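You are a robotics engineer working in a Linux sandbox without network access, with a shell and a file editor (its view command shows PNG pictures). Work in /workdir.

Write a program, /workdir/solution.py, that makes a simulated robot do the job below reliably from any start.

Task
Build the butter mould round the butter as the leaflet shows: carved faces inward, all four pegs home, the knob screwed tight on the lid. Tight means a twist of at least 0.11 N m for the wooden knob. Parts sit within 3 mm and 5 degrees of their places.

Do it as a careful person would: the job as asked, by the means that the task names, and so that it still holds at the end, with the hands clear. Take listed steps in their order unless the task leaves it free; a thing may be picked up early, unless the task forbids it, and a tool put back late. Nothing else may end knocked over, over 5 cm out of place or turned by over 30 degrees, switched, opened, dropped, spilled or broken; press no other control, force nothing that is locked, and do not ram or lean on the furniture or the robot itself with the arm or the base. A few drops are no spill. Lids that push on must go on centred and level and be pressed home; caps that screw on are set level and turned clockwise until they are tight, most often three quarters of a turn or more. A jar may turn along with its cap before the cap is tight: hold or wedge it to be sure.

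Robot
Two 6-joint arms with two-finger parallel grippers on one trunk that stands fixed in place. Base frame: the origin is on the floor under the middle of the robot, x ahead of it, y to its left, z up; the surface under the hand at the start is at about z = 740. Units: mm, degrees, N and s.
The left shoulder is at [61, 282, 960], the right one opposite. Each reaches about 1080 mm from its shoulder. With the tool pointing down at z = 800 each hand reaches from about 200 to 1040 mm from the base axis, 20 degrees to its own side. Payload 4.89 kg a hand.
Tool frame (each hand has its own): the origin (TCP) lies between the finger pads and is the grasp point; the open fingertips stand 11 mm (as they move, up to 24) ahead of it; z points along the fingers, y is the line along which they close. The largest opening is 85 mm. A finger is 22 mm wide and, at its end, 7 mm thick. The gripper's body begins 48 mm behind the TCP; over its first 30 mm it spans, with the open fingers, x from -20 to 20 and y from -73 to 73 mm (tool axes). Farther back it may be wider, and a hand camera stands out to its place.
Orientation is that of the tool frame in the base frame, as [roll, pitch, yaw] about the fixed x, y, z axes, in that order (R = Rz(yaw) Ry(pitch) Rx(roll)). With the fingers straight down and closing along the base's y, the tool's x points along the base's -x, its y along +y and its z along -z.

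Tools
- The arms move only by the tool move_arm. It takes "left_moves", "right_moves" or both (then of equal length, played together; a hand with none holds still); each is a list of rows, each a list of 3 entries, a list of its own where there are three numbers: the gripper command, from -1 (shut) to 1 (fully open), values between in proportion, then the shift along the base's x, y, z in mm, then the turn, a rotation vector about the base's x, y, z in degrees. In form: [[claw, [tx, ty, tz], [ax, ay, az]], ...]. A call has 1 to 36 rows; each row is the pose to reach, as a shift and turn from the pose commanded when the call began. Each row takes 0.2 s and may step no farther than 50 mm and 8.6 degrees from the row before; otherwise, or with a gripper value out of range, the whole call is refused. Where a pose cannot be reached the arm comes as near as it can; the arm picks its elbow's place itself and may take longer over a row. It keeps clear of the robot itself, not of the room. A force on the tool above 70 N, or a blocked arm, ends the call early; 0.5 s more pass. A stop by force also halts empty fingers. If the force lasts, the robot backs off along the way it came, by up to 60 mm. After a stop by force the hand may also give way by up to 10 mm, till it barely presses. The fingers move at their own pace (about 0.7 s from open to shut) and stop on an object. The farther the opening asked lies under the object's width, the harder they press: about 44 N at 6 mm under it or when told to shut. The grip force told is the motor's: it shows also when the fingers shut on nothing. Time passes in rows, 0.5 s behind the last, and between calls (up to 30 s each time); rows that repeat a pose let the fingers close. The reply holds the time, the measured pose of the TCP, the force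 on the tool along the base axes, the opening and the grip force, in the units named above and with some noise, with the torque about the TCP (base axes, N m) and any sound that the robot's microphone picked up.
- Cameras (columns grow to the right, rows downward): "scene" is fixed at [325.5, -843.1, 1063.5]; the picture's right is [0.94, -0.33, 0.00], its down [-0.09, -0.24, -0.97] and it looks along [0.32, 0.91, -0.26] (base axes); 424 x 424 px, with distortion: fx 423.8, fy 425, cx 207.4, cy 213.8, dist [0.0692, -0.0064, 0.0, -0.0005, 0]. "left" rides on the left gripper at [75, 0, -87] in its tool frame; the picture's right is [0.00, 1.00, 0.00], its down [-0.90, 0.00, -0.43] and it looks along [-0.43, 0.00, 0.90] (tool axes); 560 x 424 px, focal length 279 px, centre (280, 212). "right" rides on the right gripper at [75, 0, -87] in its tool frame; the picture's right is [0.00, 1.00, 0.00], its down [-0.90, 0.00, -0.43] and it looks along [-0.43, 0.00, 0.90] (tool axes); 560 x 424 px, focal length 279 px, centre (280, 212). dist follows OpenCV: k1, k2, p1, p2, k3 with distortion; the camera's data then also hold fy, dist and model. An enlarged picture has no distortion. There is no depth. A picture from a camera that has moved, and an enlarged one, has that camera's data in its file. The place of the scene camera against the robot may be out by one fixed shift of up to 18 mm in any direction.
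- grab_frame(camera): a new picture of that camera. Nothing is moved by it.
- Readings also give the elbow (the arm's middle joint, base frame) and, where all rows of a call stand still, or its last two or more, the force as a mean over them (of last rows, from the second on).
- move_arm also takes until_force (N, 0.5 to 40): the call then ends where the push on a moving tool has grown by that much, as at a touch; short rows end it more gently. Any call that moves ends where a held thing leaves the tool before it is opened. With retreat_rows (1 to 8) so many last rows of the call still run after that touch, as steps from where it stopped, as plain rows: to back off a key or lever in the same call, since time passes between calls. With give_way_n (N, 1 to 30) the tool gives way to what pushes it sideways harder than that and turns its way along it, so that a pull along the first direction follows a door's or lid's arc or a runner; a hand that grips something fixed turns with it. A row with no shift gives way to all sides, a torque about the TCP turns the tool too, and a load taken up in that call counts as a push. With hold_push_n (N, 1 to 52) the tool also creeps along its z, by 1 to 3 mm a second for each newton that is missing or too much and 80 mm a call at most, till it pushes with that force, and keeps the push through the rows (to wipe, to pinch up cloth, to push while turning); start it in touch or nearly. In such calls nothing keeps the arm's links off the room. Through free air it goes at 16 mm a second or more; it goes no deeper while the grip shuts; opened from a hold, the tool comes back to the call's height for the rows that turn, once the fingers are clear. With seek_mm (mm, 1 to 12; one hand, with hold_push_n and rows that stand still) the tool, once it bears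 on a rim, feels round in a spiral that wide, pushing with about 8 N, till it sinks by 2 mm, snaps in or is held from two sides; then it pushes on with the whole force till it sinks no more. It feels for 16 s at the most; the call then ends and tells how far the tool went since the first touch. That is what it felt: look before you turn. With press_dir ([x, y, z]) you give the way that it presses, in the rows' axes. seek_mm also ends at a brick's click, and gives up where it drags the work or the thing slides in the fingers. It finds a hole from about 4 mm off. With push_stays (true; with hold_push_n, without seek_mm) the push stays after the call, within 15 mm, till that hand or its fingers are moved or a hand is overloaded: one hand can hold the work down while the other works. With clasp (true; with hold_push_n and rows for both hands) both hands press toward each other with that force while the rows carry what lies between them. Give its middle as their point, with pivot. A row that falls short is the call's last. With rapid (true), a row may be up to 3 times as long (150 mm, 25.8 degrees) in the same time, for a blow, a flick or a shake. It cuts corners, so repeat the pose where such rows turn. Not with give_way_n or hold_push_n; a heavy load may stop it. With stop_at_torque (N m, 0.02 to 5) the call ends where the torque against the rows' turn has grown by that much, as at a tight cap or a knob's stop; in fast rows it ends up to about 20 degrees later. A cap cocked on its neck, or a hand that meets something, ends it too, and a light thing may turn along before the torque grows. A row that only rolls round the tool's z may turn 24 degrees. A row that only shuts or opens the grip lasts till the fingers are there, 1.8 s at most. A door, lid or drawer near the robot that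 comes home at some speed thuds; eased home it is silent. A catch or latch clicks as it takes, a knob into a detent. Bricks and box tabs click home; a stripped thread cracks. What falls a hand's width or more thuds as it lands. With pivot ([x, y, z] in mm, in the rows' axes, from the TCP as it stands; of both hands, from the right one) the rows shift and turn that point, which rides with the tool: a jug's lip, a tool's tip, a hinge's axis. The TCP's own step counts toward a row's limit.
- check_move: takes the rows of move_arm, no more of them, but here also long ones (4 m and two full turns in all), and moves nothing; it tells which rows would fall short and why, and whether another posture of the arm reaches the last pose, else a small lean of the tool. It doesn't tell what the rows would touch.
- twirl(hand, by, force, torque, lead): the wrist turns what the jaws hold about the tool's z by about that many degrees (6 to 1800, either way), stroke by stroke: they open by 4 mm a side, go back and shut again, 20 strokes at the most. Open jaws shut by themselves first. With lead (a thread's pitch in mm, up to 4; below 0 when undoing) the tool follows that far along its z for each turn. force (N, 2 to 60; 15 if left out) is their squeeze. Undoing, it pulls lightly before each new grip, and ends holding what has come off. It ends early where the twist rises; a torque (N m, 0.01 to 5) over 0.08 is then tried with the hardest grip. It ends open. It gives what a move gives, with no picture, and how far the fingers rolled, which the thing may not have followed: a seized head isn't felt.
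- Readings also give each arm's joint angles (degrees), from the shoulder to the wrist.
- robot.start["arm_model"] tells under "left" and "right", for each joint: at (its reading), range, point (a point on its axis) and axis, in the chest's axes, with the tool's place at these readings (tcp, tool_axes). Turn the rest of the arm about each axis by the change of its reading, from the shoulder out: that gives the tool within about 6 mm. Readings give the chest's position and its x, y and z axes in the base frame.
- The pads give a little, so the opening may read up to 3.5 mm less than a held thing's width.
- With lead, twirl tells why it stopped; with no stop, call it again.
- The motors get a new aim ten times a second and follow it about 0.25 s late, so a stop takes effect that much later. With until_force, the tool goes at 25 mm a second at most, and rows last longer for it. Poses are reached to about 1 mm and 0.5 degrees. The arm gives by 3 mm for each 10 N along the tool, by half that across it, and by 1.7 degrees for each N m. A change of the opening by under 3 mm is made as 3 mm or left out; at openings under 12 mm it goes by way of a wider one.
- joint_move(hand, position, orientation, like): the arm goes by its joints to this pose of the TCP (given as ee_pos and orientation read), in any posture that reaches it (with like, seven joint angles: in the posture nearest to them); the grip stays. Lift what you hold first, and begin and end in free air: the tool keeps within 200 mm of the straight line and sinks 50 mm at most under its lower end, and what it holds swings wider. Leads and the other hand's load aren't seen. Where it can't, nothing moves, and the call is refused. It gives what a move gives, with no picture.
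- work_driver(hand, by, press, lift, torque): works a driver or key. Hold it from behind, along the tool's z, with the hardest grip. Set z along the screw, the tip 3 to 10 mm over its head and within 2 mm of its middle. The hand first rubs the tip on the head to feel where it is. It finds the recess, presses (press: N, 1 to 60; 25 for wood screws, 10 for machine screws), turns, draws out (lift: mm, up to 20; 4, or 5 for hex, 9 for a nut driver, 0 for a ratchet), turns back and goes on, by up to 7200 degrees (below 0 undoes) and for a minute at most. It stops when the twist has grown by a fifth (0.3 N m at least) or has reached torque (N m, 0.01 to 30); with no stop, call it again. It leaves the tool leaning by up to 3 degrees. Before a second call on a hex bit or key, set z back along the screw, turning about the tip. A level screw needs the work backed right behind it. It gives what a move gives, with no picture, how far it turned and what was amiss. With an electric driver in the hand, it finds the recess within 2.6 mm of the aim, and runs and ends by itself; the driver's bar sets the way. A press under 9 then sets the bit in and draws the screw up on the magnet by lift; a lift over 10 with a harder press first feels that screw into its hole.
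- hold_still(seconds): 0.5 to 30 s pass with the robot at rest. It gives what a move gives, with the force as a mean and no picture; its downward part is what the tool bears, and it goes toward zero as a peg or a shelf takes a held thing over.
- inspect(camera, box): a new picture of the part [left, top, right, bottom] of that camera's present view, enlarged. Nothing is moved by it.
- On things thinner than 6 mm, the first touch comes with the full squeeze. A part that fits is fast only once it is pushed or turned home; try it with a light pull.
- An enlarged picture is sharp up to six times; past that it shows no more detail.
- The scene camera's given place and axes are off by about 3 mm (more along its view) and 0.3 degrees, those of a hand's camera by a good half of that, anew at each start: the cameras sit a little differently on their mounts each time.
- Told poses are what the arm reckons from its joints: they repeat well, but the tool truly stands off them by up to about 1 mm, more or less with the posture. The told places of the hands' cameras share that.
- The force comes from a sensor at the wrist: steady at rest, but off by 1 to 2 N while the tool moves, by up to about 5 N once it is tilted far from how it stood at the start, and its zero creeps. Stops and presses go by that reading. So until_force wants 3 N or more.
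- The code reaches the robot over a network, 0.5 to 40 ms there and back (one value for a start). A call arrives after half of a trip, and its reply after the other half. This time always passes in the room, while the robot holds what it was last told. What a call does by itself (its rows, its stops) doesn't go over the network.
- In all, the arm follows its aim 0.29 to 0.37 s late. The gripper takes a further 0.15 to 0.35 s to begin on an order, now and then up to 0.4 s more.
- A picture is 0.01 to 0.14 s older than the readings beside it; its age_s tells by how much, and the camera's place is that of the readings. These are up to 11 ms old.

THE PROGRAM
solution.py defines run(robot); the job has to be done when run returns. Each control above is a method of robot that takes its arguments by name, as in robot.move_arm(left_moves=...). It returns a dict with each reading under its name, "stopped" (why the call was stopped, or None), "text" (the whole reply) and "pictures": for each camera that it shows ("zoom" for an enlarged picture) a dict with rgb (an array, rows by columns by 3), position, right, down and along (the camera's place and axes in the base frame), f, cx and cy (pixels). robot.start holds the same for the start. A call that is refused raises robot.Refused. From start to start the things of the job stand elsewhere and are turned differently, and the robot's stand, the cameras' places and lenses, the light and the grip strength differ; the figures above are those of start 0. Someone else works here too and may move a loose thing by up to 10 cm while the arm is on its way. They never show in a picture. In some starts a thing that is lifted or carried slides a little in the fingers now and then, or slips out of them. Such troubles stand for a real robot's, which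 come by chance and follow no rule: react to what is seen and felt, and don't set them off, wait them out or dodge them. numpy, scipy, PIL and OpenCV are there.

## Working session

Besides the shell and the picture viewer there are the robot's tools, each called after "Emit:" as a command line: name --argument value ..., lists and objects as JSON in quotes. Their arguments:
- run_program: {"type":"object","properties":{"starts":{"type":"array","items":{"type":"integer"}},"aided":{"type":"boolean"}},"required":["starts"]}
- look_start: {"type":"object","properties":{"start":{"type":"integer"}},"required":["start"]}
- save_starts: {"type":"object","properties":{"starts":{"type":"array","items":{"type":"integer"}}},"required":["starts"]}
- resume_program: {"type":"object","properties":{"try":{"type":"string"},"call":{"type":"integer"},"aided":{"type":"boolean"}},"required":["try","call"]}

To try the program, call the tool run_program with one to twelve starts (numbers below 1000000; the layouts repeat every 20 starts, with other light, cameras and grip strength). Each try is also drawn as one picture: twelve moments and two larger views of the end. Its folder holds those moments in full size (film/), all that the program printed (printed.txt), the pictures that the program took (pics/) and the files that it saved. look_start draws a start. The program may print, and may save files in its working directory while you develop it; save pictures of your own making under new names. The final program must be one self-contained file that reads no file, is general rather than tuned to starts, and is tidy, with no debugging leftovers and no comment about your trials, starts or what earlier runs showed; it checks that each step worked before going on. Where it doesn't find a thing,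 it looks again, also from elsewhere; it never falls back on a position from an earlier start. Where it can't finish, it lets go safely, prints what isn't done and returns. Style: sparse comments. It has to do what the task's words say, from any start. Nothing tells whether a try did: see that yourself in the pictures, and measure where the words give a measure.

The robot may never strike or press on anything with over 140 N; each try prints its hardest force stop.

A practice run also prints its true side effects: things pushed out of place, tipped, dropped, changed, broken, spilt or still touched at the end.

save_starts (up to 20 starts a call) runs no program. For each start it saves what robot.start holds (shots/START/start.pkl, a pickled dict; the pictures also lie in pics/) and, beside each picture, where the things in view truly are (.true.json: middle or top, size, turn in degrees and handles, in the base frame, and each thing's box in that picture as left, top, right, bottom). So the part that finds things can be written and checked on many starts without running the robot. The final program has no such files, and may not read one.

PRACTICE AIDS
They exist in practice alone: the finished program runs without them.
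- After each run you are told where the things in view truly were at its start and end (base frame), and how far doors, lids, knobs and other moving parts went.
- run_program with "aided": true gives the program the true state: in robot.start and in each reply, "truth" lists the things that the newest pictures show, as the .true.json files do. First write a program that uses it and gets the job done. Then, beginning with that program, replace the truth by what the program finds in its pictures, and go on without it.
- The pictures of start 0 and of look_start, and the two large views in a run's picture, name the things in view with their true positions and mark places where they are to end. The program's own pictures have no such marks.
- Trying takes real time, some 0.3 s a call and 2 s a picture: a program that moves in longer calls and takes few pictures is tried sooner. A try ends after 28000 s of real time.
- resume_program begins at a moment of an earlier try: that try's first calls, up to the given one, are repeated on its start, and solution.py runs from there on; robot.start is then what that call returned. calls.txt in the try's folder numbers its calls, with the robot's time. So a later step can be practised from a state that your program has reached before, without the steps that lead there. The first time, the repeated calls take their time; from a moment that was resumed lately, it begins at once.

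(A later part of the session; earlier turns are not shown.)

View /workdir/tmp/o.png

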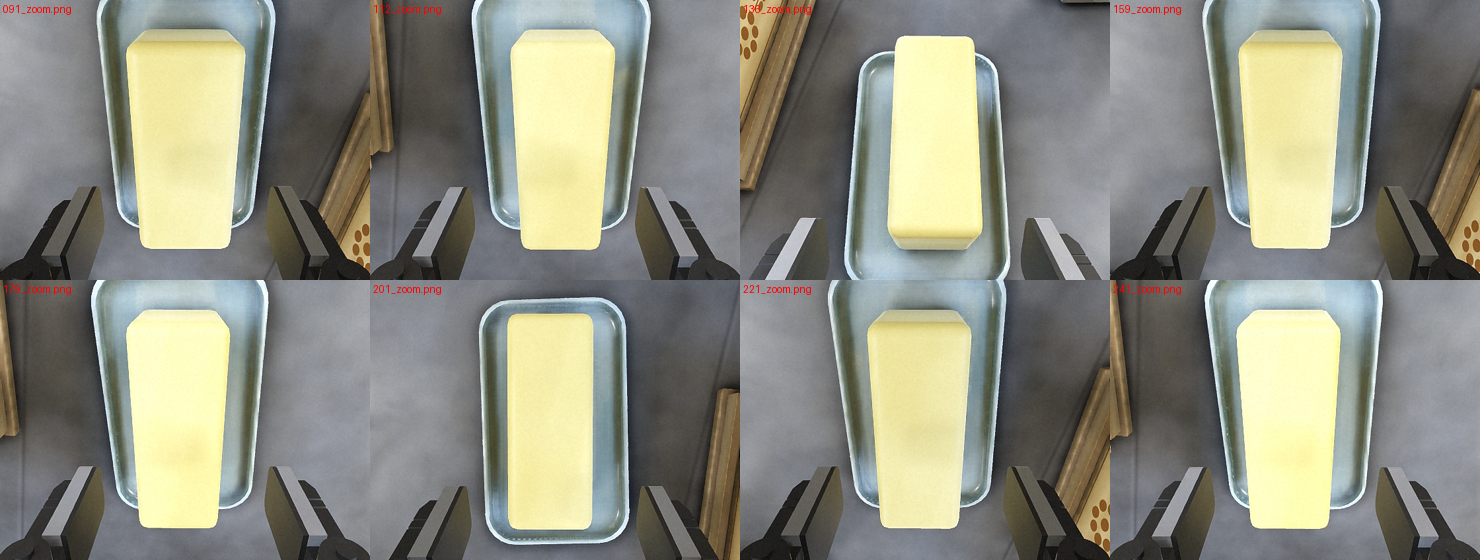

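```bash
cd /workdir; ls; wc -l src/*.py; cat build.sh; cat src/c_hand.py
```

```text
build.sh
pics
runs
shots
solution.py
src
src_030
src_035
src_036
src_041
src_046
start0
tmp
  285 src/a_geometry.py
  468 src/b_vision.py
  265 src/c_hand.py
  153 src/c_parts.py
  616 src/d_job.py
   95 src/z_debug.py
 1882 total
#!/bin/bash
cd /workdir
cat src/a_geometry.py src/b_vision.py src/c_parts.py src/c_hand.py src/d_job.py > solution.py
[ "$1" = final ] || cat src/z_debug.py >> solution.py
[ -n "$2" ] && cat $2 >> solution.py
python3 -c "import solution" && wc -l solution.py
# ---------------------------------------------------------------- hands

CRUISE, LOW = 965.0, TABLE + 100
FOLDED, STRETCHED = 230.0, 800.0
BLOCKED = 1000.0

Posture = collections.namedtuple("Posture", "heading wrist inward stretch joints")


def slant_cost(frame):
    tilt = min(tilt_of(frame), STEEPEST)
    return tilt / 6 + (tilt / 20) ** 2


class Hand:
    """One arm: straight moves, the fingers and the camera."""

    def __init__(self, robot, side):
        self.robot, self.side = robot, side
        self.sign = 1 if side == "left" else -1
        self.shoulder = np.array([60.0, 420.0 * self.sign, 960.0])
        self.mount = np.eye(4)
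        self.read(robot.start)
        self.aim, self.opening = self.at, 85.0
        self.wide = self.view_of(robot.start["pictures"][side])
        self.lens = inv(self.at) @ self.wide.told
        self.load = None

    def read(self, reply):
        side = self.side
        self.at = pose(*reply[side + "_ee_pos"], *reply[side + "_orientation"][::-1]) @ FLIP
        self.width = reply[side + "_grip_width"]
        self.squeeze = reply[side + "_finger_force"]
        self.stopped = reply["stopped"]

    def posture(self, target):
        """How the arm stands with the hand at the target."""
        centre = carry(target, (0, 0, 242))
        x, y, _ = centre - self.shoulder
        heading = np.arctan2(y, x) + self.sign * np.arcsin(127 / max(np.hypot(x, y), 150))
        across = np.array([-np.sin(heading), np.cos(heading), 0])
        link = np.cross(across, target[:3, 2])
        link /= norm(link)
        forearm_end = centre - 100 * link + 127 * self.sign * across
        return Posture(np.degrees(heading), np.degrees(np.arctan2(-link @ target[:3, 1], link @ target[:3, 0])),
                       -self.sign * across @ target[:3, 2], norm(forearm_end - self.shoulder),
                       np.array([centre, centre - 100 * link, forearm_end]))

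    def wrist(self, target):
        return self.posture(target).wrist

    def stretch_above(self, target):
        return self.posture(raised(target, max(CRUISE - target[2, 3], 0))).stretch

    def reaches(self, target):
        """Whether the hand can come down to the target, upright or along its fingers, clear of the robot itself."""
        there = self.posture(target)
        return (there.stretch > FOLDED and abs(there.wrist) < 165 and there.inward < 0.72
                and self.sign * there.heading > -56 and there.joints[0, 0] > 190
                and max(self.stretch_above(target), self.stretch_above(target @ pose(z=70))) < STRETCHED)

    def leaned(self, target):
        """The target, leaning toward the shoulder as far as is needed to reach it."""
        heading = pose(yaw=self.posture(target).heading)
        for lean in range(0, 40, 4):
            at = heading @ pose(pitch=-lean) @ inv(heading) @ target
            at[:3, 3] = target[:3, 3]
            if self.stretch_above(at) < STRETCHED:
                break
        return at

    def strain(self, target):
        """How awkward the target is for the arm; BLOCKED or more if it is out of reach."""
        there = self.posture(target)
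        blocked = tilt_of(target) > STEEPEST or not self.reaches(target)
        return slant_cost(target) + (there.wrist / 60) ** 2 + blocked * (BLOCKED + there.stretch)

    def lookouts(self):
        spots = [(x, y * self.sign, 1080, 0) for x, y in ((500, 280), (700, 280), (820, 400), (560, 20), (560, 500))]
        spots += [(x, y * self.sign, 1040, 70 * self.sign) for y in (420, 160) for x in (450, 620, 780)]
        return [pose(*spot) for spot in spots]

    def easiest(self, targets):
        return min(targets, key=lambda target: abs(self.wrist(target)))

    def send(self, poses, **stops):
        claw = float(np.clip(self.opening / 42.5 - 1, -1, 1))
        rows = [[claw, (at[:3, 3] - self.aim[:3, 3]).tolist(), turn_of(at @ inv(self.aim)).tolist()] for at in poses]
        self.read(self.robot.move_arm(**{self.side + "_moves": rows}, **stops))

    def path(self, target, step):
        """The next rows toward the target, turning the way the wrist can go, and whether they reach it."""
        start = self.aim
        before, after = self.posture(start), self.posture(target)
        turn = after.heading + after.wrist - before.heading - before.wrist
        lean = turn_of(pose(yaw=-turn) @ target @ inv(start))
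        shift = target[:3, 3] - start[:3, 3]
        count = int(max(norm(shift) / step, (abs(turn) + norm(lean)) / 8)) + 1
        poses = []
        for share in np.arange(1, count + 1) / count:
            at = pose(yaw=turn * share) @ nudge(np.r_[0, 0, 0, lean * share]) @ start
            at[:3, 3] = start[:3, 3] + shift * share
            poses.append(at)
        limit = 20 if abs(turn) > 150 else 34
        return poses[:limit], count <= limit

    def check_grip(self):
        if abs(self.width - self.load.grip.width) > 3 or self.squeeze < 2.5:
            load, self.load = self.load, None
            raise Dropped(load.kind, self.at @ load.seat)

    def handle_stop(self):
        """Goes on after a stop only if the load merely slid in the fingers."""
        self.aim = self.at
        if not (self.load and "left the tool" in self.stopped):
            raise Trouble("the %s arm was stopped: %s" % (self.side, self.stopped))
        self.send([self.aim])
        self.check_grip()

    def go(self, target, step=45.0, settle=0):
        """Moves through free air."""
        for _ in range(10):
            poses, last = self.path(target, step)
            self.send(poses + poses[-1:] * settle)
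            self.aim = poses[-1]
            error = self.at[:3, 3] - self.aim[:3, 3]
            if self.stopped:
                self.handle_stop()
            elif norm(error) > 2 or norm(turn_of(self.at @ inv(self.aim))) > 1.2:
                self.aim = self.at
            else:
                self.aim = pose(*error / 3) @ self.aim
                if last:
                    return
        raise Trouble("the %s arm cannot reach its place" % self.side)

    def feel(self, target, force, step=4.0):
        """Moves until it touches something; returns how far short of the target it ended."""
        way = (target - self.aim)[:3, 3]
        way /= norm(way) + 1e-9
        last = False
        while not last:
            poses, last = self.path(target, step)
            self.send(poses, until_force=force)
            if not self.stopped:
                self.aim = poses[-1]
            elif "as was asked" in self.stopped:
                self.aim = pose(*way * (way @ (self.at - self.aim)[:3, 3])) @ self.aim
                break
            else:
                self.handle_stop()
                last = False
        return way @ (target - self.at)[:3, 3]

    def grip(self, opening):
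        self.opening = opening
        self.send([self.aim])

    def rise(self, height=CRUISE, step=45.0):
        if self.aim[2, 3] < height - 3:
            self.go(raised(self.aim, height - self.aim[2, 3]), step)

    def arrive(self, target):
        """Comes to rest at the target, feeling its way if the hand slants or goes down among the things."""
        wary = tilt_of(target) > SLANTING or target[2, 3] < LOW
        if wary and (self.aim - target)[2, 3] > 3 and self.feel(target, 6, 5) > 3:
            raise Trouble("the %s hand met something on its way down" % self.side)
        self.go(target, settle=2)

    def travel(self, target, opening=None):
        """Goes up, across and down to the target."""
        far = apart(self.aim, target) > 12 or norm(turn_of(target @ inv(self.aim))) > 12
        if far:
            self.rise()
        if opening is not None and not self.load:
            self.opening = opening
        if far and target[2, 3] < CRUISE - 3:
            self.go(raised(target, CRUISE - target[2, 3]))
        self.arrive(target)

    def park(self):
        spot = pose(400, 480 * self.sign, 1080)
        if apart(self.aim, spot) > 10:
            self.travel(spot, 85)

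    def view_of(self, picture):
        return View(picture, self.mount, self.at, self.width)

    def look(self, points=None):
        """A picture, enlarged round the points if any are given."""
        if points is not None:
            pixels = self.wide.project(points, self.at @ self.lens)
            low, high = np.maximum(pixels.min(0) - 25, 0), np.minimum(pixels.max(0) + 25, self.wide.size)
            if (high - low).min() > 40 and ((high - low) / self.wide.size).max() < 0.8:
                reply = self.robot.inspect(camera=self.side, box=[int(edge) for edge in (*low, *high)])
                return self.view_of(reply["pictures"]["zoom"])
        return self.view_of(self.robot.grab_frame(camera=self.side)["pictures"][self.side])

    def take(self, kind, at, grip):
        """Brings the open fingers round the part from close by and shuts them."""
        target = at @ grip.frame
        start = target @ pose(z=grip.standoff)
        self.arrive(start)
        if self.feel(target, 6, 5) < 2.5:
            self.grip(max(grip.width - kind.bite, 0))
            if self.squeeze > 2.5 and abs(self.width - grip.width) < 3:
                x, _, z = (inv(self.at) @ target)[:3, 3]
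                self.load = Load(kind, grip, pose(x, 0, z) @ inv(grip.frame), at)
                return
            self.grip(grip.width + grip.margin)
        self.go(start, 15)
        raise Trouble("the fingers did not get round the %s" % kind.name)

    def check_load(self, view):
        """Sees whether the part has slid along the fingers; in a slanting grip the camera cannot tell."""
        self.check_grip()
        load = self.load
        if not load.grip.slanting:
            found = fit(view, load.kind.shape, self.at @ load.seat, (0, 0, 12, 0, 0, 0), frame=self.at, slack=0.15)
            drop = (inv(self.at) @ found.at - load.seat)[2, 3]
            if found.score > SEEN and abs(drop) > 1.5:
                load.seat = raised(load.seat, drop)

    def lower(self, target, force):
        """Goes down until the load bears with that force, slowly from a little above the target on."""
        if self.feel(raised(target, 8), force, 3) < 1.5:
            self.feel(raised(target, -12 - force / 2), force, 1.2 if force > 4 else 0.8)

    def wiggle(self, force):
        """Feels round for the hole under a load that bears on its rim, and pushes it in."""
        self.send([self.aim] * 3, hold_push_n=force, seek_mm=3, press_dir=[0, 0, -1])
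        self.aim = self.at

    def release(self):
        grip, self.load = self.load.grip, None
        self.grip(grip.width + min(grip.margin, 11))
        self.go(self.aim @ pose(z=grip.standoff + 5), 15)

    def put_down(self, at):
        """Sets the load down in that pose, turning it only when it is well on its way."""
        self.rise()
        self.go(pose(*0.4 * (at @ inv(self.load.seat) - self.aim)[:2, 3]) @ self.aim)
        self.travel(raised(at @ inv(self.load.seat), 45))
        self.check_load(self.look())
        target = at @ inv(self.load.seat)
        self.go(raised(target, 30), 20, settle=1)
        self.lower(target, 4)
        self.release()

    def twirl(self, angle, pitch, grasp, opening, **how):
        """Turns a thing along its thread and returns what the robot tells.

        Unless the thing has come off, the fingers then open and the hand goes back to the grasp.
        """
        reply = self.robot.twirl(hand=self.side, by=angle, lead=pitch * np.sign(angle), **how)
        self.read(reply)
        self.aim, self.opening = self.at, 0
        if "come off" in reply["text"]:
            grasp = raised(grasp, (self.at - grasp)[2, 3])
        else:
            self.grip(opening)
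        self.go(grasp, 5, settle=1)
        return reply["text"]
```

```bash
cd /workdir; cat src/d_job.py
```

```text
# ---------------------------------------------------------------- the bench

class Bench:
    """The two hands, the bed and what has been put on it."""

    def __init__(self, robot):
        self.hands = {side: Hand(robot, side) for side in ("left", "right")}
        self.hand = self.hands["left"]
        self.bed = None
        self.pieces = {}

    def take_turn(self, hand):
        for other in self.hands.values():
            if other is not hand:
                other.park()
        self.hand = hand
        return hand

    def obstacles(self, but=None, bed=None):
        """The pieces and the held part, as shapes with their poses."""
        bed = self.bed if bed is None else bed
        things = [(piece.kind.shape, bed @ piece.at) for piece in self.pieces.values() if piece is not but]
        if self.hand.load:
            things.append((self.hand.load.kind.shape, self.hand.at @ self.hand.load.seat))
        return things

    def mould(self):
        return [(BED, self.bed)] + self.obstacles()[:len(self.pieces)]

    def on_mould(self, at):
        local = inv(self.bed) @ at
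        return abs(local[0, 3]) < 110 and abs(local[1, 3]) < 90

    def find_bed(self):
        hand = self.hand
        first = pose(580, 0, 1060) if self.bed is None else pose(*self.bed[:2, 3], 1060)
        for lookout in [first, first @ pose(yaw=60 * hand.sign)] + hand.lookouts():
            hand.travel(hand.leaned(lookout), 85)
            view = hand.look()
            held = self.obstacles()[len(self.pieces):]
            for slab in detect(view, SLAB, pose(z=TABLE), lookout[:2, 3], 280, held, limit=4):
                guess = slab.at
                if self.bed is not None and abs(wrap(yaw_of(guess) - yaw_of(self.bed))) > 90:
                    guess = guess @ HALF_TURN
                found = fit(view, BED, guess, (5, 5, 2, 0, 0, 2), self.obstacles(bed=guess))
                if found.score > SURE and found.count > 50:
                    self.bed = pose(*found.at[:2, 3], TABLE, yaw_of(found.at))
                    return
        raise Trouble("the marble bed was not found")

    def calibrate_camera(self, side):
        hand = self.take_turn(self.hands[side])
        if self.bed is None:
            self.find_bed()
        poses = [hand.leaned(self.bed @ pose(z=200, yaw=yaw)) for yaw in (0, 90, 180, 270)]
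        poses = sorted(sorted(poses, key=lambda at: abs(hand.wrist(at)))[:3], key=hand.wrist)
        views, fits = [], []
        hand.travel(poses[0], 85)
        for at in poses:
            hand.go(at, settle=2)
            views.append(hand.look())
            fits.append(fit(views[-1], BED, self.bed, (7, 7, 4, 0, 0, 2), slack=0.7))
        if min(found.score for found in fits) > SURE:
            mount, bed, error = calibrate(views, fits)
            if error < 0.6:
                hand.mount, self.bed = mount, pose(*bed[:2, 3], TABLE, yaw_of(bed))
                return
        self.bed = None
        raise Trouble("the %s camera could not be calibrated" % side)

    def measure(self, view, names):
        """Updates the bed and the named pieces from a view; False if the bed is not where it was."""
        found = fit(view, BED, self.bed, (3, 3, 0, 0, 0, 1), self.obstacles())
        if found.score < SURE:
            return False
        if found.count > 25:
            self.bed = found.at
        for name in names:
            piece = self.pieces[name]
            guess, others = self.bed @ piece.at, self.obstacles(piece)
            found = fit(view, piece.kind.shape, guess, piece.kind.play, others)
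            if found.score < SURE + 0.1:
                farther = fit(view, piece.kind.shape, guess, 3 * piece.kind.play, others)
                found = farther if farther.score > found.score + 0.15 else found
            piece.seen = found.score > SEEN
            if piece.seen:
                piece.at = inv(self.bed) @ found.at
        return True

    def review(self, turn=0):
        """Measures the mould from above, and the butter until the sides hide its outline."""
        hand = self.hand
        names = [name for name in self.pieces if name != "butter" or "side -1" not in self.pieces]
        for _ in range(3):
            hand.travel(hand.leaned(hand.easiest([self.bed @ pose(z=215, yaw=turn + yaw) for yaw in TWO_WAYS])), 85)
            if self.measure(hand.look(), names):
                return
            self.find_bed()
        raise Trouble("the mould could not be measured")


# ---------------------------------------------------------------- fetching

DETOUR, OTHER_HAND = 60.0, 25.0

Plan = collections.namedtuple("Plan", "cost hand at grip direct")


class Fetcher(Bench):
    """Finds the loose parts, however they lie, and gets them into a grip that fits the mould."""

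    def __init__(self, robot):
        super().__init__(robot)
        self.trails = collections.defaultdict(Trail)

    def loose(self, kind):
        return kind.count - sum(piece.kind is kind for piece in self.pieces.values())

    def scan(self, kind, lookout):
        """Looks once for parts that stand as they are stored."""
        hand = self.take_turn(self.hands[kind.side])
        hand.travel(hand.leaned(lookout), 85)
        fits = detect(hand.look(), kind.shape, kind.stored, lookout[:2, 3], 330, self.obstacles(),
                      turns=1 if kind.round else 180, limit=8)
        trail = self.trails[kind]
        trail.room = None
        trail.leads = [found.at for found in fits
                       if found.score > kind.sure and found.count > 30 and not self.on_mould(found.at)
                       and sum(apart(found.at, dud) < 30 for dud in trail.duds) < 2]
        del trail.leads[self.loose(kind):]

    def look_round(self, centre):
        hand = self.hand
        above = pose(*np.clip(centre, (400, -650), (820, 650)), 1030)
        above = above @ pose(yaw=hand.posture(above).heading)
        views = []
        for turn in (-135, -45, 45, 135):
            hand.travel(hand.leaned(above @ pose(yaw=turn) @ pose(-70)), 85)
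            views.append(hand.look())
        return Surroundings(views, centre, self.bed)

    def survey(self, kind, lost_at):
        """Looks from four sides for parts that lie in any way."""
        trail, centre = self.trails[kind], lost_at[:2, 3]
        for _ in range(2):
            self.take_turn(self.hands["left" if centre[1] > 0 else "right"])
            trail.room = self.look_round(centre)
            fits = search(trail.room, kind.shape, centre, self.mould(), self.loose(kind))
            leads = [self.at_rest(kind, found.at, lost_at) for found in fits if found.score > SEEN]
            trail.leads = leads or trail.leads
            nearest = min((at[:2, 3] for at in leads), key=lambda spot: norm(spot - centre), default=centre)
            if norm(nearest - centre) < 110:
                return
            centre = nearest

    @staticmethod
    def at_rest(kind, at, lost_at):
        """Tidies a fitted pose: on the table rather than in it, and with its foot toward where it fell."""
        gap = carry(at, kind.shape.corners)[:, 2].min() - TABLE
        at = raised(at, -gap if gap < 2 else 0)
        if kind.round:
            at = at @ pose(yaw=np.degrees(np.arctan2(at[2, 1], at[2, 0])))
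        return min((at @ twin for twin in kind.twins), key=lambda each: norm(each[:3, 3] - (*lost_at[:2, 3], TABLE)))

    def lose(self, kind, at):
        """Notes that a part is somewhere near a place; only the other pegs in their block cannot have moved."""
        trail = self.trails[kind]
        trail.haunts.insert(0, at)
        if kind is not LOCKING_PEG or trail.room or self.on_mould(at):
            trail.leads = []

    @staticmethod
    def effort(hand, target, grip, things, room=None):
        """How awkward and risky a pose of the hand is."""
        cost = hand.strain(target)
        if cost >= BLOCKED:
            return cost
        points = carry(raised(target, 1), grip.sweep)
        if points[:, 2].min() < TABLE + 1.2 or share_inside(points, things):
            return BLOCKED
        if room:
            arm = hand.posture(target).joints[:, None] + box(both(45), both(45), both(45))
            cost += 2 * room.risk(np.vstack([points, *arm]))
        return cost

    def delivery(self, hand, kind, grip, goal):
        """The effort of bringing a part to its goal with that grip, and the turn of the part that takes least."""
        if not grip.final:
            return BLOCKED, 0
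        place, mould = self.bed @ goal(), self.mould()
        return min((self.effort(hand, place @ pose(yaw=turn) @ grip.frame, grip, mould), turn) for turn in kind.turns)

    def best_plan(self, kind, at, others, deliveries):
        """The best way to pick up a part; without a survey only a steep grip straight to the mould will do."""
        trail = self.trails[kind]
        things = self.mould() + others
        covered = share_inside(carry(raised(at, 12), kind.shape.core), others) > 0.02
        best = Plan(BLOCKED, None, at, None, False)
        for (hand, grip), delivery in deliveries.items():
            detour = DETOUR * grip.detours + slant_cost(grip.frame) if trail.room else BLOCKED
            for twin in kind.twins:
                target = at @ twin @ grip.frame
                cost = grip.cost + min(delivery, detour) + OTHER_HAND * (hand.side != kind.side)
                cost += 40 * covered + 40 * (twin[2, 2] < 0)
                if cost < best.cost and tilt_of(target) < (STEEPEST if trail.room else SLANTING):
                    cost += self.effort(hand, target, grip, things, trail.room)
                    cost += sum(40 * alike(target, miss) + tilt_of(target) / 2 for miss in trail.misses)
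                    if cost < best.cost:
                        best = Plan(cost, hand, at @ twin, grip, delivery < detour)
        return best

    def carved_way(self, at):
        """A standing side's pose with its carved face toward its -y, or None if no carving shows."""
        for guess in sorted((at, at @ HALF_TURN), key=lambda face: -face[0, 1]):
            self.hand.travel(self.hand.leaned(guess @ pose(0, -90, 190, 90)), 85)
            view = self.hand.look(carry(guess, SIDE.bounds))
            if fit(view, CARVED_FACE, guess, (4, 3, 2, 0, 0, 2)).score > SEEN + 0.05:
                return guess
        return None

    def choose(self, kind, deliveries):
        """Takes the best lead off the trail and returns the plan for it."""
        trail = self.trails[kind]
        if kind is CARVED_SIDE:
            trail.leads.sort(key=lambda at: at[0, 3])
        things = [(kind.shape, at) for at in trail.leads]
        plans = [self.best_plan(kind, at, things[:k] + things[k + 1:], deliveries) for k, at in enumerate(trail.leads)]
        index = min(range(len(plans)), key=lambda k: plans[k].cost + 4 * k)
        plan = plans[index]
        del trail.leads[index], things[index]
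        if kind is CARVED_SIDE and plan.direct:
            self.take_turn(plan.hand)
            carved = self.carved_way(plan.at) if tilt_of(plan.at) < 5 else None
            if carved is None:
                return self.best_plan(kind, plan.at, things, dict.fromkeys(deliveries, BLOCKED))
            return self.best_plan(kind, carved, things, deliveries)
        return plan

    def pick_up(self, kind, deliveries):
        """Follows the leads, then looks where parts were lost, where they are stored, and at last everywhere."""
        trail, home = self.trails[kind], self.hands[kind.side]
        searches = [(self.survey, at) for at in trail.haunts] + [(self.scan, at) for at in home.lookouts()]
        searches += [(self.survey, pose(x, y * home.sign)) for y in (260, 0, 520, -260) for x in (700, 440)]
        second_looks = 3
        while trail.leads or searches:
            if not trail.leads:
                look, place = searches.pop(0)
                look(kind, place)
                continue
            plan = self.choose(kind, deliveries)
            if plan.hand:
                trail.misses.append(plan.at @ plan.grip.frame)
                try:
                    if self.close_in(kind, plan):
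                        return
                except Dropped:
                    raise
                except Trouble:
                    self.lose(kind, plan.at)
                    raise
            if second_looks and (plan.hand or not trail.room):
                second_looks -= 1
                trail.leads = []
                searches.insert(0, (self.survey, plan.at))
                if not trail.room:
                    searches.insert(0, (self.scan, pose(*plan.at[:2, 3], 1040)))
        raise GiveUp("no %s was found that a hand can get" % kind.name)

    def close_in(self, kind, plan):
        """Measures the part from near by and lifts it; False if it is not there."""
        hand, grip, trail = self.take_turn(plan.hand), plan.grip, self.trails[kind]
        hand.travel(plan.at @ grip.frame @ pose(z=grip.standoff + 20), grip.width + grip.margin)
        view = hand.look(carry(plan.at, kind.shape.bounds))
        span = (7, 7, 0, 0, 0, 3 * kind.play[5] if tilt_of(plan.at) < 10 else 4)
        found = fit(view, kind.shape, plan.at, span, self.mould(), pose(*carry(plan.at, kind.shape.middle)))
        if found.score < (SEEN if trail.room else kind.sure):
            trail.duds.append(plan.at)
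            return False
        hand.take(kind, found.at, grip)
        hand.load.for_mould = plan.direct
        trail.misses.pop()
        if trail.room:
            trail.leads = []
        hand.go(pose(*40 * (found.at if tilt_of(found.at) < 30 else UPRIGHT)[:3, 2]) @ hand.aim, 15)
        hand.rise()
        return True

    def set_aside(self, deliveries):
        """Puts the held part on open table, in the way that is best for picking it up again."""
        hand, load = self.hand, self.hand.load
        kind, trail = load.kind, self.trails[load.kind]
        room = trail.room = trail.room or self.look_round(np.array([500, 250 * hand.sign]))
        rests = [rest for rest in kind.rests if tilt_of(rest @ inv(load.seat)) < STEEPEST]
        options = [(3 * BLOCKED, load.source)]
        for spot, yaw, rest in itertools.product(room.open_spots(), range(0, 360, 45), rests):
            at = pose(*spot, yaw) @ rest
            cost = self.effort(hand, at @ inv(load.seat), load.grip, self.mould(), room)
            if cost < BLOCKED:
                cost += 3 * max(35 - room.clearance(carry(at, kind.shape.points)), 0) + max(spot[0] - 600, 0) / 10
                options.append((cost + self.best_plan(kind, at, [], deliveries).cost, at))
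        at = min(options, key=lambda option: option[0])[1]
        hand.put_down(at)
        trail.leads = [at]

    def fetch(self, kind, goal):
        """The hand that now holds such a part so that it can bring it to the goal."""
        for _ in range(6):
            deliveries = {(hand, grip): self.delivery(hand, kind, grip, goal)[0]
                          for hand in self.hands.values() for grip in kind.grips}
            if not self.hand.load:
                self.pick_up(kind, deliveries)
            if self.hand.load.for_mould and deliveries[self.hand, self.hand.load.grip] < BLOCKED:
                return self.hand
            self.set_aside(deliveries)
        raise Trouble("the %s could not be gripped as the mould needs it" % kind.name)


# ---------------------------------------------------------------- the job

THREAD_PITCH, THREAD_LENGTH = 1.25, 7.5
KNOB_TORQUE = 0.25
HOMES = {**{"end %+d" % sx: (SLOT_X * sx, 0) for sx in (1, -1)}, "butter": (0, 0),
         **{"side %+d" % sy: (0, SIDE_Y * sy) for sy in (1, -1)},
         **{"peg %+d %+d" % (sx, sy): (SLOT_X * sx, HOLE_Y * sy) for sx in (1, -1) for sy in (1, -1)},
         "lid": (0, 0), "knob": (0, 0)}


class Job(Fetcher):
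    """The leaflet's steps. A goal is a function that gives a part's place on the bed as last measured."""

    def hover(self, goal, height, names):
        """Holds the part above its goal, measures both, and returns the hand's pose at the goal."""
        hand, load = self.hand, self.hand.load

        def target():
            return self.bed @ goal() @ pose(yaw=turn) @ inv(load.seat)

        reviewed = False
        for _ in range(6):
            cost, turn = self.delivery(hand, load.kind, load.grip, goal)
            if cost >= BLOCKED:
                break
            before = target()
            hand.travel(raised(before, height))
            view = hand.look()
            hand.check_load(view)
            if not self.measure(view, names) and not reviewed:
                self.review()
                reviewed = True
                continue
            change = inv(before) @ target()
            if norm((before - target())[:2, 3]) < 3 and norm(turn_of(change)) < 2:
                return target()
        raise Trouble("the %s does not come to rest over its place" % load.kind.name)

    def seat(self, kind, goal, start, force, margin, names=()):
        """Fetches a part and lowers it from start mm above its place until it bears there.

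        Where it sticks higher than the margin, a firm fit is wiggled in; then the part is tried a little
        aside. In a slanting grip it would swing under such a push, so there the hole is felt for lightly.
        """
        hand = self.fetch(kind, goal)
        slanting = hand.load.grip.slanting
        for along, across in ((0, 0), (0, 0), (2, 0), (-2, 0), (0, 1.5), (0, -1.5), (4, 0), (-4, 0)):
            target = self.hover(goal, start + 8, names)
            target = pose(*along * np.cross(target[:3, 1], (0, 0, 1)) + across * target[:3, 1]) @ target
            hand.go(raised(target, start), 20, settle=1)
            if not slanting or hand.feel(raised(target, 0.45 * start), 4, 1.5) < 3:
                hand.lower(target, force)
            if force > 10 and not slanting and (hand.at - target)[2, 3] > margin:
                hand.wiggle(force + 5)
            hand.check_grip()
            if (hand.at - target)[2, 3] < margin:
                return hand
            hand.go(raised(target, start + 8), 15)
        hand.load.for_mould = False
        raise Trouble("the %s does not go into its place" % kind.name)

    def confirm(self, name, kind, goal, tolerance):
        """Lets go and looks, from two sides if need be, whether the part is in its place."""
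        if self.hand.load:
            self.hand.release()
        piece = self.pieces[name] = Piece(kind, goal())
        try:
            for turn in (0, 90):
                self.review(turn)
                off = inv(goal()) @ piece.at
                if piece.seen and (np.abs(off[:2, 3]) < tolerance).all() and abs(yaw_of(off)) < 4:
                    return
            raise Trouble("the %s is not in its place" % kind.name)
        except Trouble:
            del self.pieces[name]
            self.lose(kind, self.bed @ piece.at)
            raise

    def best_option(self, options, target_of):
        """Hands the work to the hand for which one of the options is easiest, and returns that option."""
        hand, option = min(itertools.product(self.hands.values(), options), key=lambda pair: (
            pair[0].strain(target_of(pair[1])) + OTHER_HAND * (pair[0] is not self.hand)))
        if hand is not self.hand:
            self.take_turn(hand)
            self.review()
        return option

    def add_end(self, sx):
        def slot():
            return pose(SLOT_X * sx, 0, MARBLE_TOP)

        self.seat(END_BOARD, slot, 26, 16, margin=6)
        self.confirm("end %+d" % sx, END_BOARD, slot, (2, 5))

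    def add_butter(self):
        def base():
            return pose(z=BASE_TOP)

        self.seat(COLD_BUTTER, base, 72, 4, margin=15)
        self.confirm("butter", COLD_BUTTER, base, (2.5, 2.5))

    def ends(self):
        return [self.pieces["end %+d" % sx].at for sx in (1, -1)]

    def side_place(self, sy, distance):
        """A side's pose in line with the tenons, at a distance from the middle of the end boards."""
        x = np.clip(np.mean([end[0, 3] for end in self.ends()]), -0.5, 0.5)
        y = max(sy * end[1, 3] for end in self.ends()) + distance
        return pose(x, sy * y, MARBLE_TOP, 0 if sy > 0 else 180)

    def threaded(self, sy):
        nearest = min(sy * end[1, 3] for end in self.ends())
        return sy * self.pieces["side %+d" % sy].at[1, 3] < nearest + TENON_TIP + 2

    def add_side(self, sy):
        """Stands a side on the marble clear of the tenons, threads it on and pushes it home."""
        def beside():
            return self.side_place(sy, TENON_TIP + 12)

        name = "side %+d" % sy
        if name in self.pieces:
            last_seen = self.pieces[name].at
            self.confirm(name, CARVED_SIDE, lambda: last_seen, (20, 30))
        else:
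            self.seat(CARVED_SIDE, beside, 72, 5, margin=20, names=("end +1", "end -1"))
            self.confirm(name, CARVED_SIDE, beside, (20, 8))
        if not self.threaded(sy):
            self.thread_side(sy)
        self.push_side(sy)

    def thread_side(self, sy):
        """Slides a standing side over the tenons, as far as the inner finger lets it."""
        piece = self.pieces["side %+d" % sy]
        grip = self.best_option(MIDDLE_GRIPS, lambda option: self.bed @ piece.at @ option.frame)
        hand, at = self.hand, self.bed @ piece.at
        hand.travel(at @ grip.frame @ pose(z=grip.standoff), grip.width + grip.margin)
        hand.take(CARVED_SIDE, at, grip)
        lined_up, threaded = self.side_place(sy, TENON_TIP + 10), self.side_place(sy, 58)
        if sy * piece.at[1, 3] > sy * lined_up[1, 3] - 4:
            hand.feel(self.bed @ lined_up @ inv(hand.load.seat), 8, 3)
        hand.feel(self.bed @ threaded @ inv(hand.load.seat), 6, 3)
        piece.at = inv(self.bed) @ hand.at @ hand.load.seat
        hand.release()
        self.review()
        if not piece.seen or not self.threaded(sy):
            raise Trouble("the side does not go over the tenons")

    def push_side(self, sy, lean=13.0, opening=45.0):
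        """Pushes a side home with the fingertips, level with the base so that it does not tip."""
        piece = self.pieces["side %+d" % sy]

        def fingertips(y, z):
            across, up = 11 * np.cos(np.radians(lean)), 11 * np.sin(np.radians(lean))
            frame = self.bed @ pose(0, sy * (y + 7.9 + across), z + up - 0.8, roll=-sy * lean)
            return frame @ pose(z=finger_reach(opening))

        start = sy * piece.at[1, 3] + 7
        spin = self.best_option((pose(yaw=90), pose(yaw=-90)), lambda option: fingertips(start, MARBLE_TOP) @ option)
        hand = self.hand
        hand.travel(fingertips(start, MARBLE_TOP + 80) @ spin, opening)
        if (hand.feel(fingertips(start, MARBLE_TOP + 5) @ spin, 6, 5) > 2
                or hand.feel(fingertips(start, MARBLE_TOP - 2.5) @ spin, 4, 1.2) > 5):
            raise Trouble("the fingers met something beside the side")
        level = MARBLE_TOP + max((hand.at - fingertips(start, MARBLE_TOP))[2, 3], 0) + 1.8
        hand.go(fingertips(start, level) @ spin)
        hand.feel(fingertips(SIDE_Y + 3, level) @ spin, 8, 3)
        hand.feel(fingertips(SIDE_Y - 1.5, level) @ spin, 5, 1)
        hand.go(fingertips(start, level + 5) @ spin, 15)
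        piece.at = pose(piece.at[0, 3], sy * SIDE_Y, MARBLE_TOP, 0 if sy > 0 else 180)
        self.review()

    def slack(self, sy):
        """How far the side stands out from home, or hides the holes, at its worse end."""
        side = self.pieces["side %+d" % sy].at
        faces = sorted(carry(side, [(x, 8, 0) for x in both(SLOT_X)]), key=lambda point: -point[0])
        return max(sy * face[1] - SIDE_Y - 8 - min(0, sy * end[1, 3]) for face, end in zip(faces, self.ends()))

    def close_sides(self):
        for _ in range(5):
            if max(self.slack(1), self.slack(-1)) < 1.5:
                return
            self.push_side(max((1, -1), key=lambda sy: sy * self.pieces["side %+d" % sy].at[1, 3]))
        if max(self.slack(1), self.slack(-1)) > 2.5:
            raise Trouble("the sides do not close")

    def add_peg(self, sx, sy):
        end, side = "end %+d" % sx, "side %+d" % sy

        def hole():
            x, y, _ = carry(self.pieces[end].at, (0, sy * HOLE_Y, 0))
            face = sy * carry(self.pieces[side].at, (sy * x, 8, 0))[1]
            y = np.clip((face + sy * y + 6) / 2, sy * y - 0.5, sy * y + 1.5)
            return pose(x, sy * y, MARBLE_TOP + TENON_TOP - SHANK)

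        self.seat(LOCKING_PEG, hole, 60, 14, margin=10, names=(end, side))
        self.confirm("peg %+d %+d" % (sx, sy), LOCKING_PEG, hole, (4, 4))

    def add_lid(self):
        walls = ("end +1", "end -1", "side +1", "side -1")

        def opening():
            sides = [self.pieces[name].at for name in walls[2:]]
            return pose(np.mean([end[0, 3] for end in self.ends()]), np.mean([side[1, 3] for side in sides]),
                        BASE_TOP + BUTTER.bounds[-1, 2], np.mean([wrap(yaw_of(side), 180) for side in sides]))

        self.seat(MOULD_LID, opening, 36, 4, margin=3.5, names=walls)
        self.confirm("lid", MOULD_LID, opening, (3, 3))

    def screw_down(self, level):
        """Catches the knob's thread, then takes a full grip with the hand at that level and turns it tight.

        If it binds after a few turns or never does, it is taken off again.
        """
        hand, load = self.hand, self.hand.load
        grasp = raised(hand.aim, level - hand.aim[2, 3])
        opening = load.grip.width + load.grip.margin
        twirl = functools.partial(hand.twirl, pitch=THREAD_PITCH, grasp=grasp, opening=opening)

        def tight_within(angle):
            return "rose to the torque" in twirl(angle, force=15, torque=KNOB_TORQUE)

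        hand.load = None
        tight_within(120)
        turns = next((turns for turns in range(0, 14, 2) if tight_within(720) and tight_within(90)), 0)
        if turns < 4:
            if not any("come off" in twirl(-360, force=40) for _ in range(8)):
                raise GiveUp("the knob is jammed on its stud")
            hand.load = load
            raise Trouble("the knob does not screw down tight")

    def add_knob(self):
        def home():
            return self.pieces["lid"].at @ pose(z=LID_TOP)

        hand = self.seat(WOODEN_KNOB, lambda: raised(home(), THREAD_LENGTH), 30, 5, margin=2.5, names=("lid",))
        self.screw_down((self.bed @ home() @ hand.load.grip.frame)[2, 3])
        self.pieces["knob"] = Piece(WOODEN_KNOB, home())

    def square_up(self):
        """Takes out the twist that tightening the knob leaves in the pegged frame."""
        self.hand.rise()
        self.review()
        for _ in range(2):
            sy = max((1, -1), key=self.slack)
            if self.slack(sy) > 1.3:
                self.push_side(sy, lean=20, opening=20)

    def attempt(self, step, *details):
        for tries_left in range(9, -1, -1):
            try:
                return step(*details)
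            except Trouble as trouble:
                if not tries_left:
                    raise
                print("Trying again:", trouble)
                if isinstance(trouble, Dropped):
                    self.lose(trouble.kind, trouble.at)

    def build(self):
        for side in self.hands:
            self.attempt(self.calibrate_camera, side)
        for sx in (1, -1):
            self.attempt(self.add_end, sx)
        self.attempt(self.add_butter)
        for sy in (1, -1):
            self.attempt(self.add_side, sy)
        self.attempt(self.close_sides)
        corners = itertools.product((1, -1), repeat=2)
        for sx, sy in sorted(corners, key=lambda signs: -carry(self.bed, (SLOT_X * signs[0], 150 * signs[1], 0))[0]):
            self.attempt(self.add_peg, sx, sy)
        self.attempt(self.add_lid)
        self.attempt(self.add_knob)
        self.attempt(self.square_up)

    def missing(self):
        """The parts that were not last seen in their places."""
        return [name for name, home in HOMES.items()
                if name not in self.pieces or norm(self.pieces[name].at[:2, 3] - home) > 3.5]

    def leave(self):
        """Puts down what is still held and moves the hands clear."""
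        for _ in range(3):
            with contextlib.suppress(Trouble, self.hand.robot.Refused):
                if self.hand.load and self.hand.load.grip in MIDDLE_GRIPS:
                    self.hand.release()
                if self.hand.load:
                    self.set_aside({})
                self.hand.park()
                return


def run(robot):
    job = Job(robot)
    try:
        job.build()
    except (Trouble, GiveUp, robot.Refused) as trouble:
        print("Stopped:", trouble)
    job.leave()
    print("Not in place: " + ", ".join(job.missing()) if job.missing() else "The mould is built.")
```

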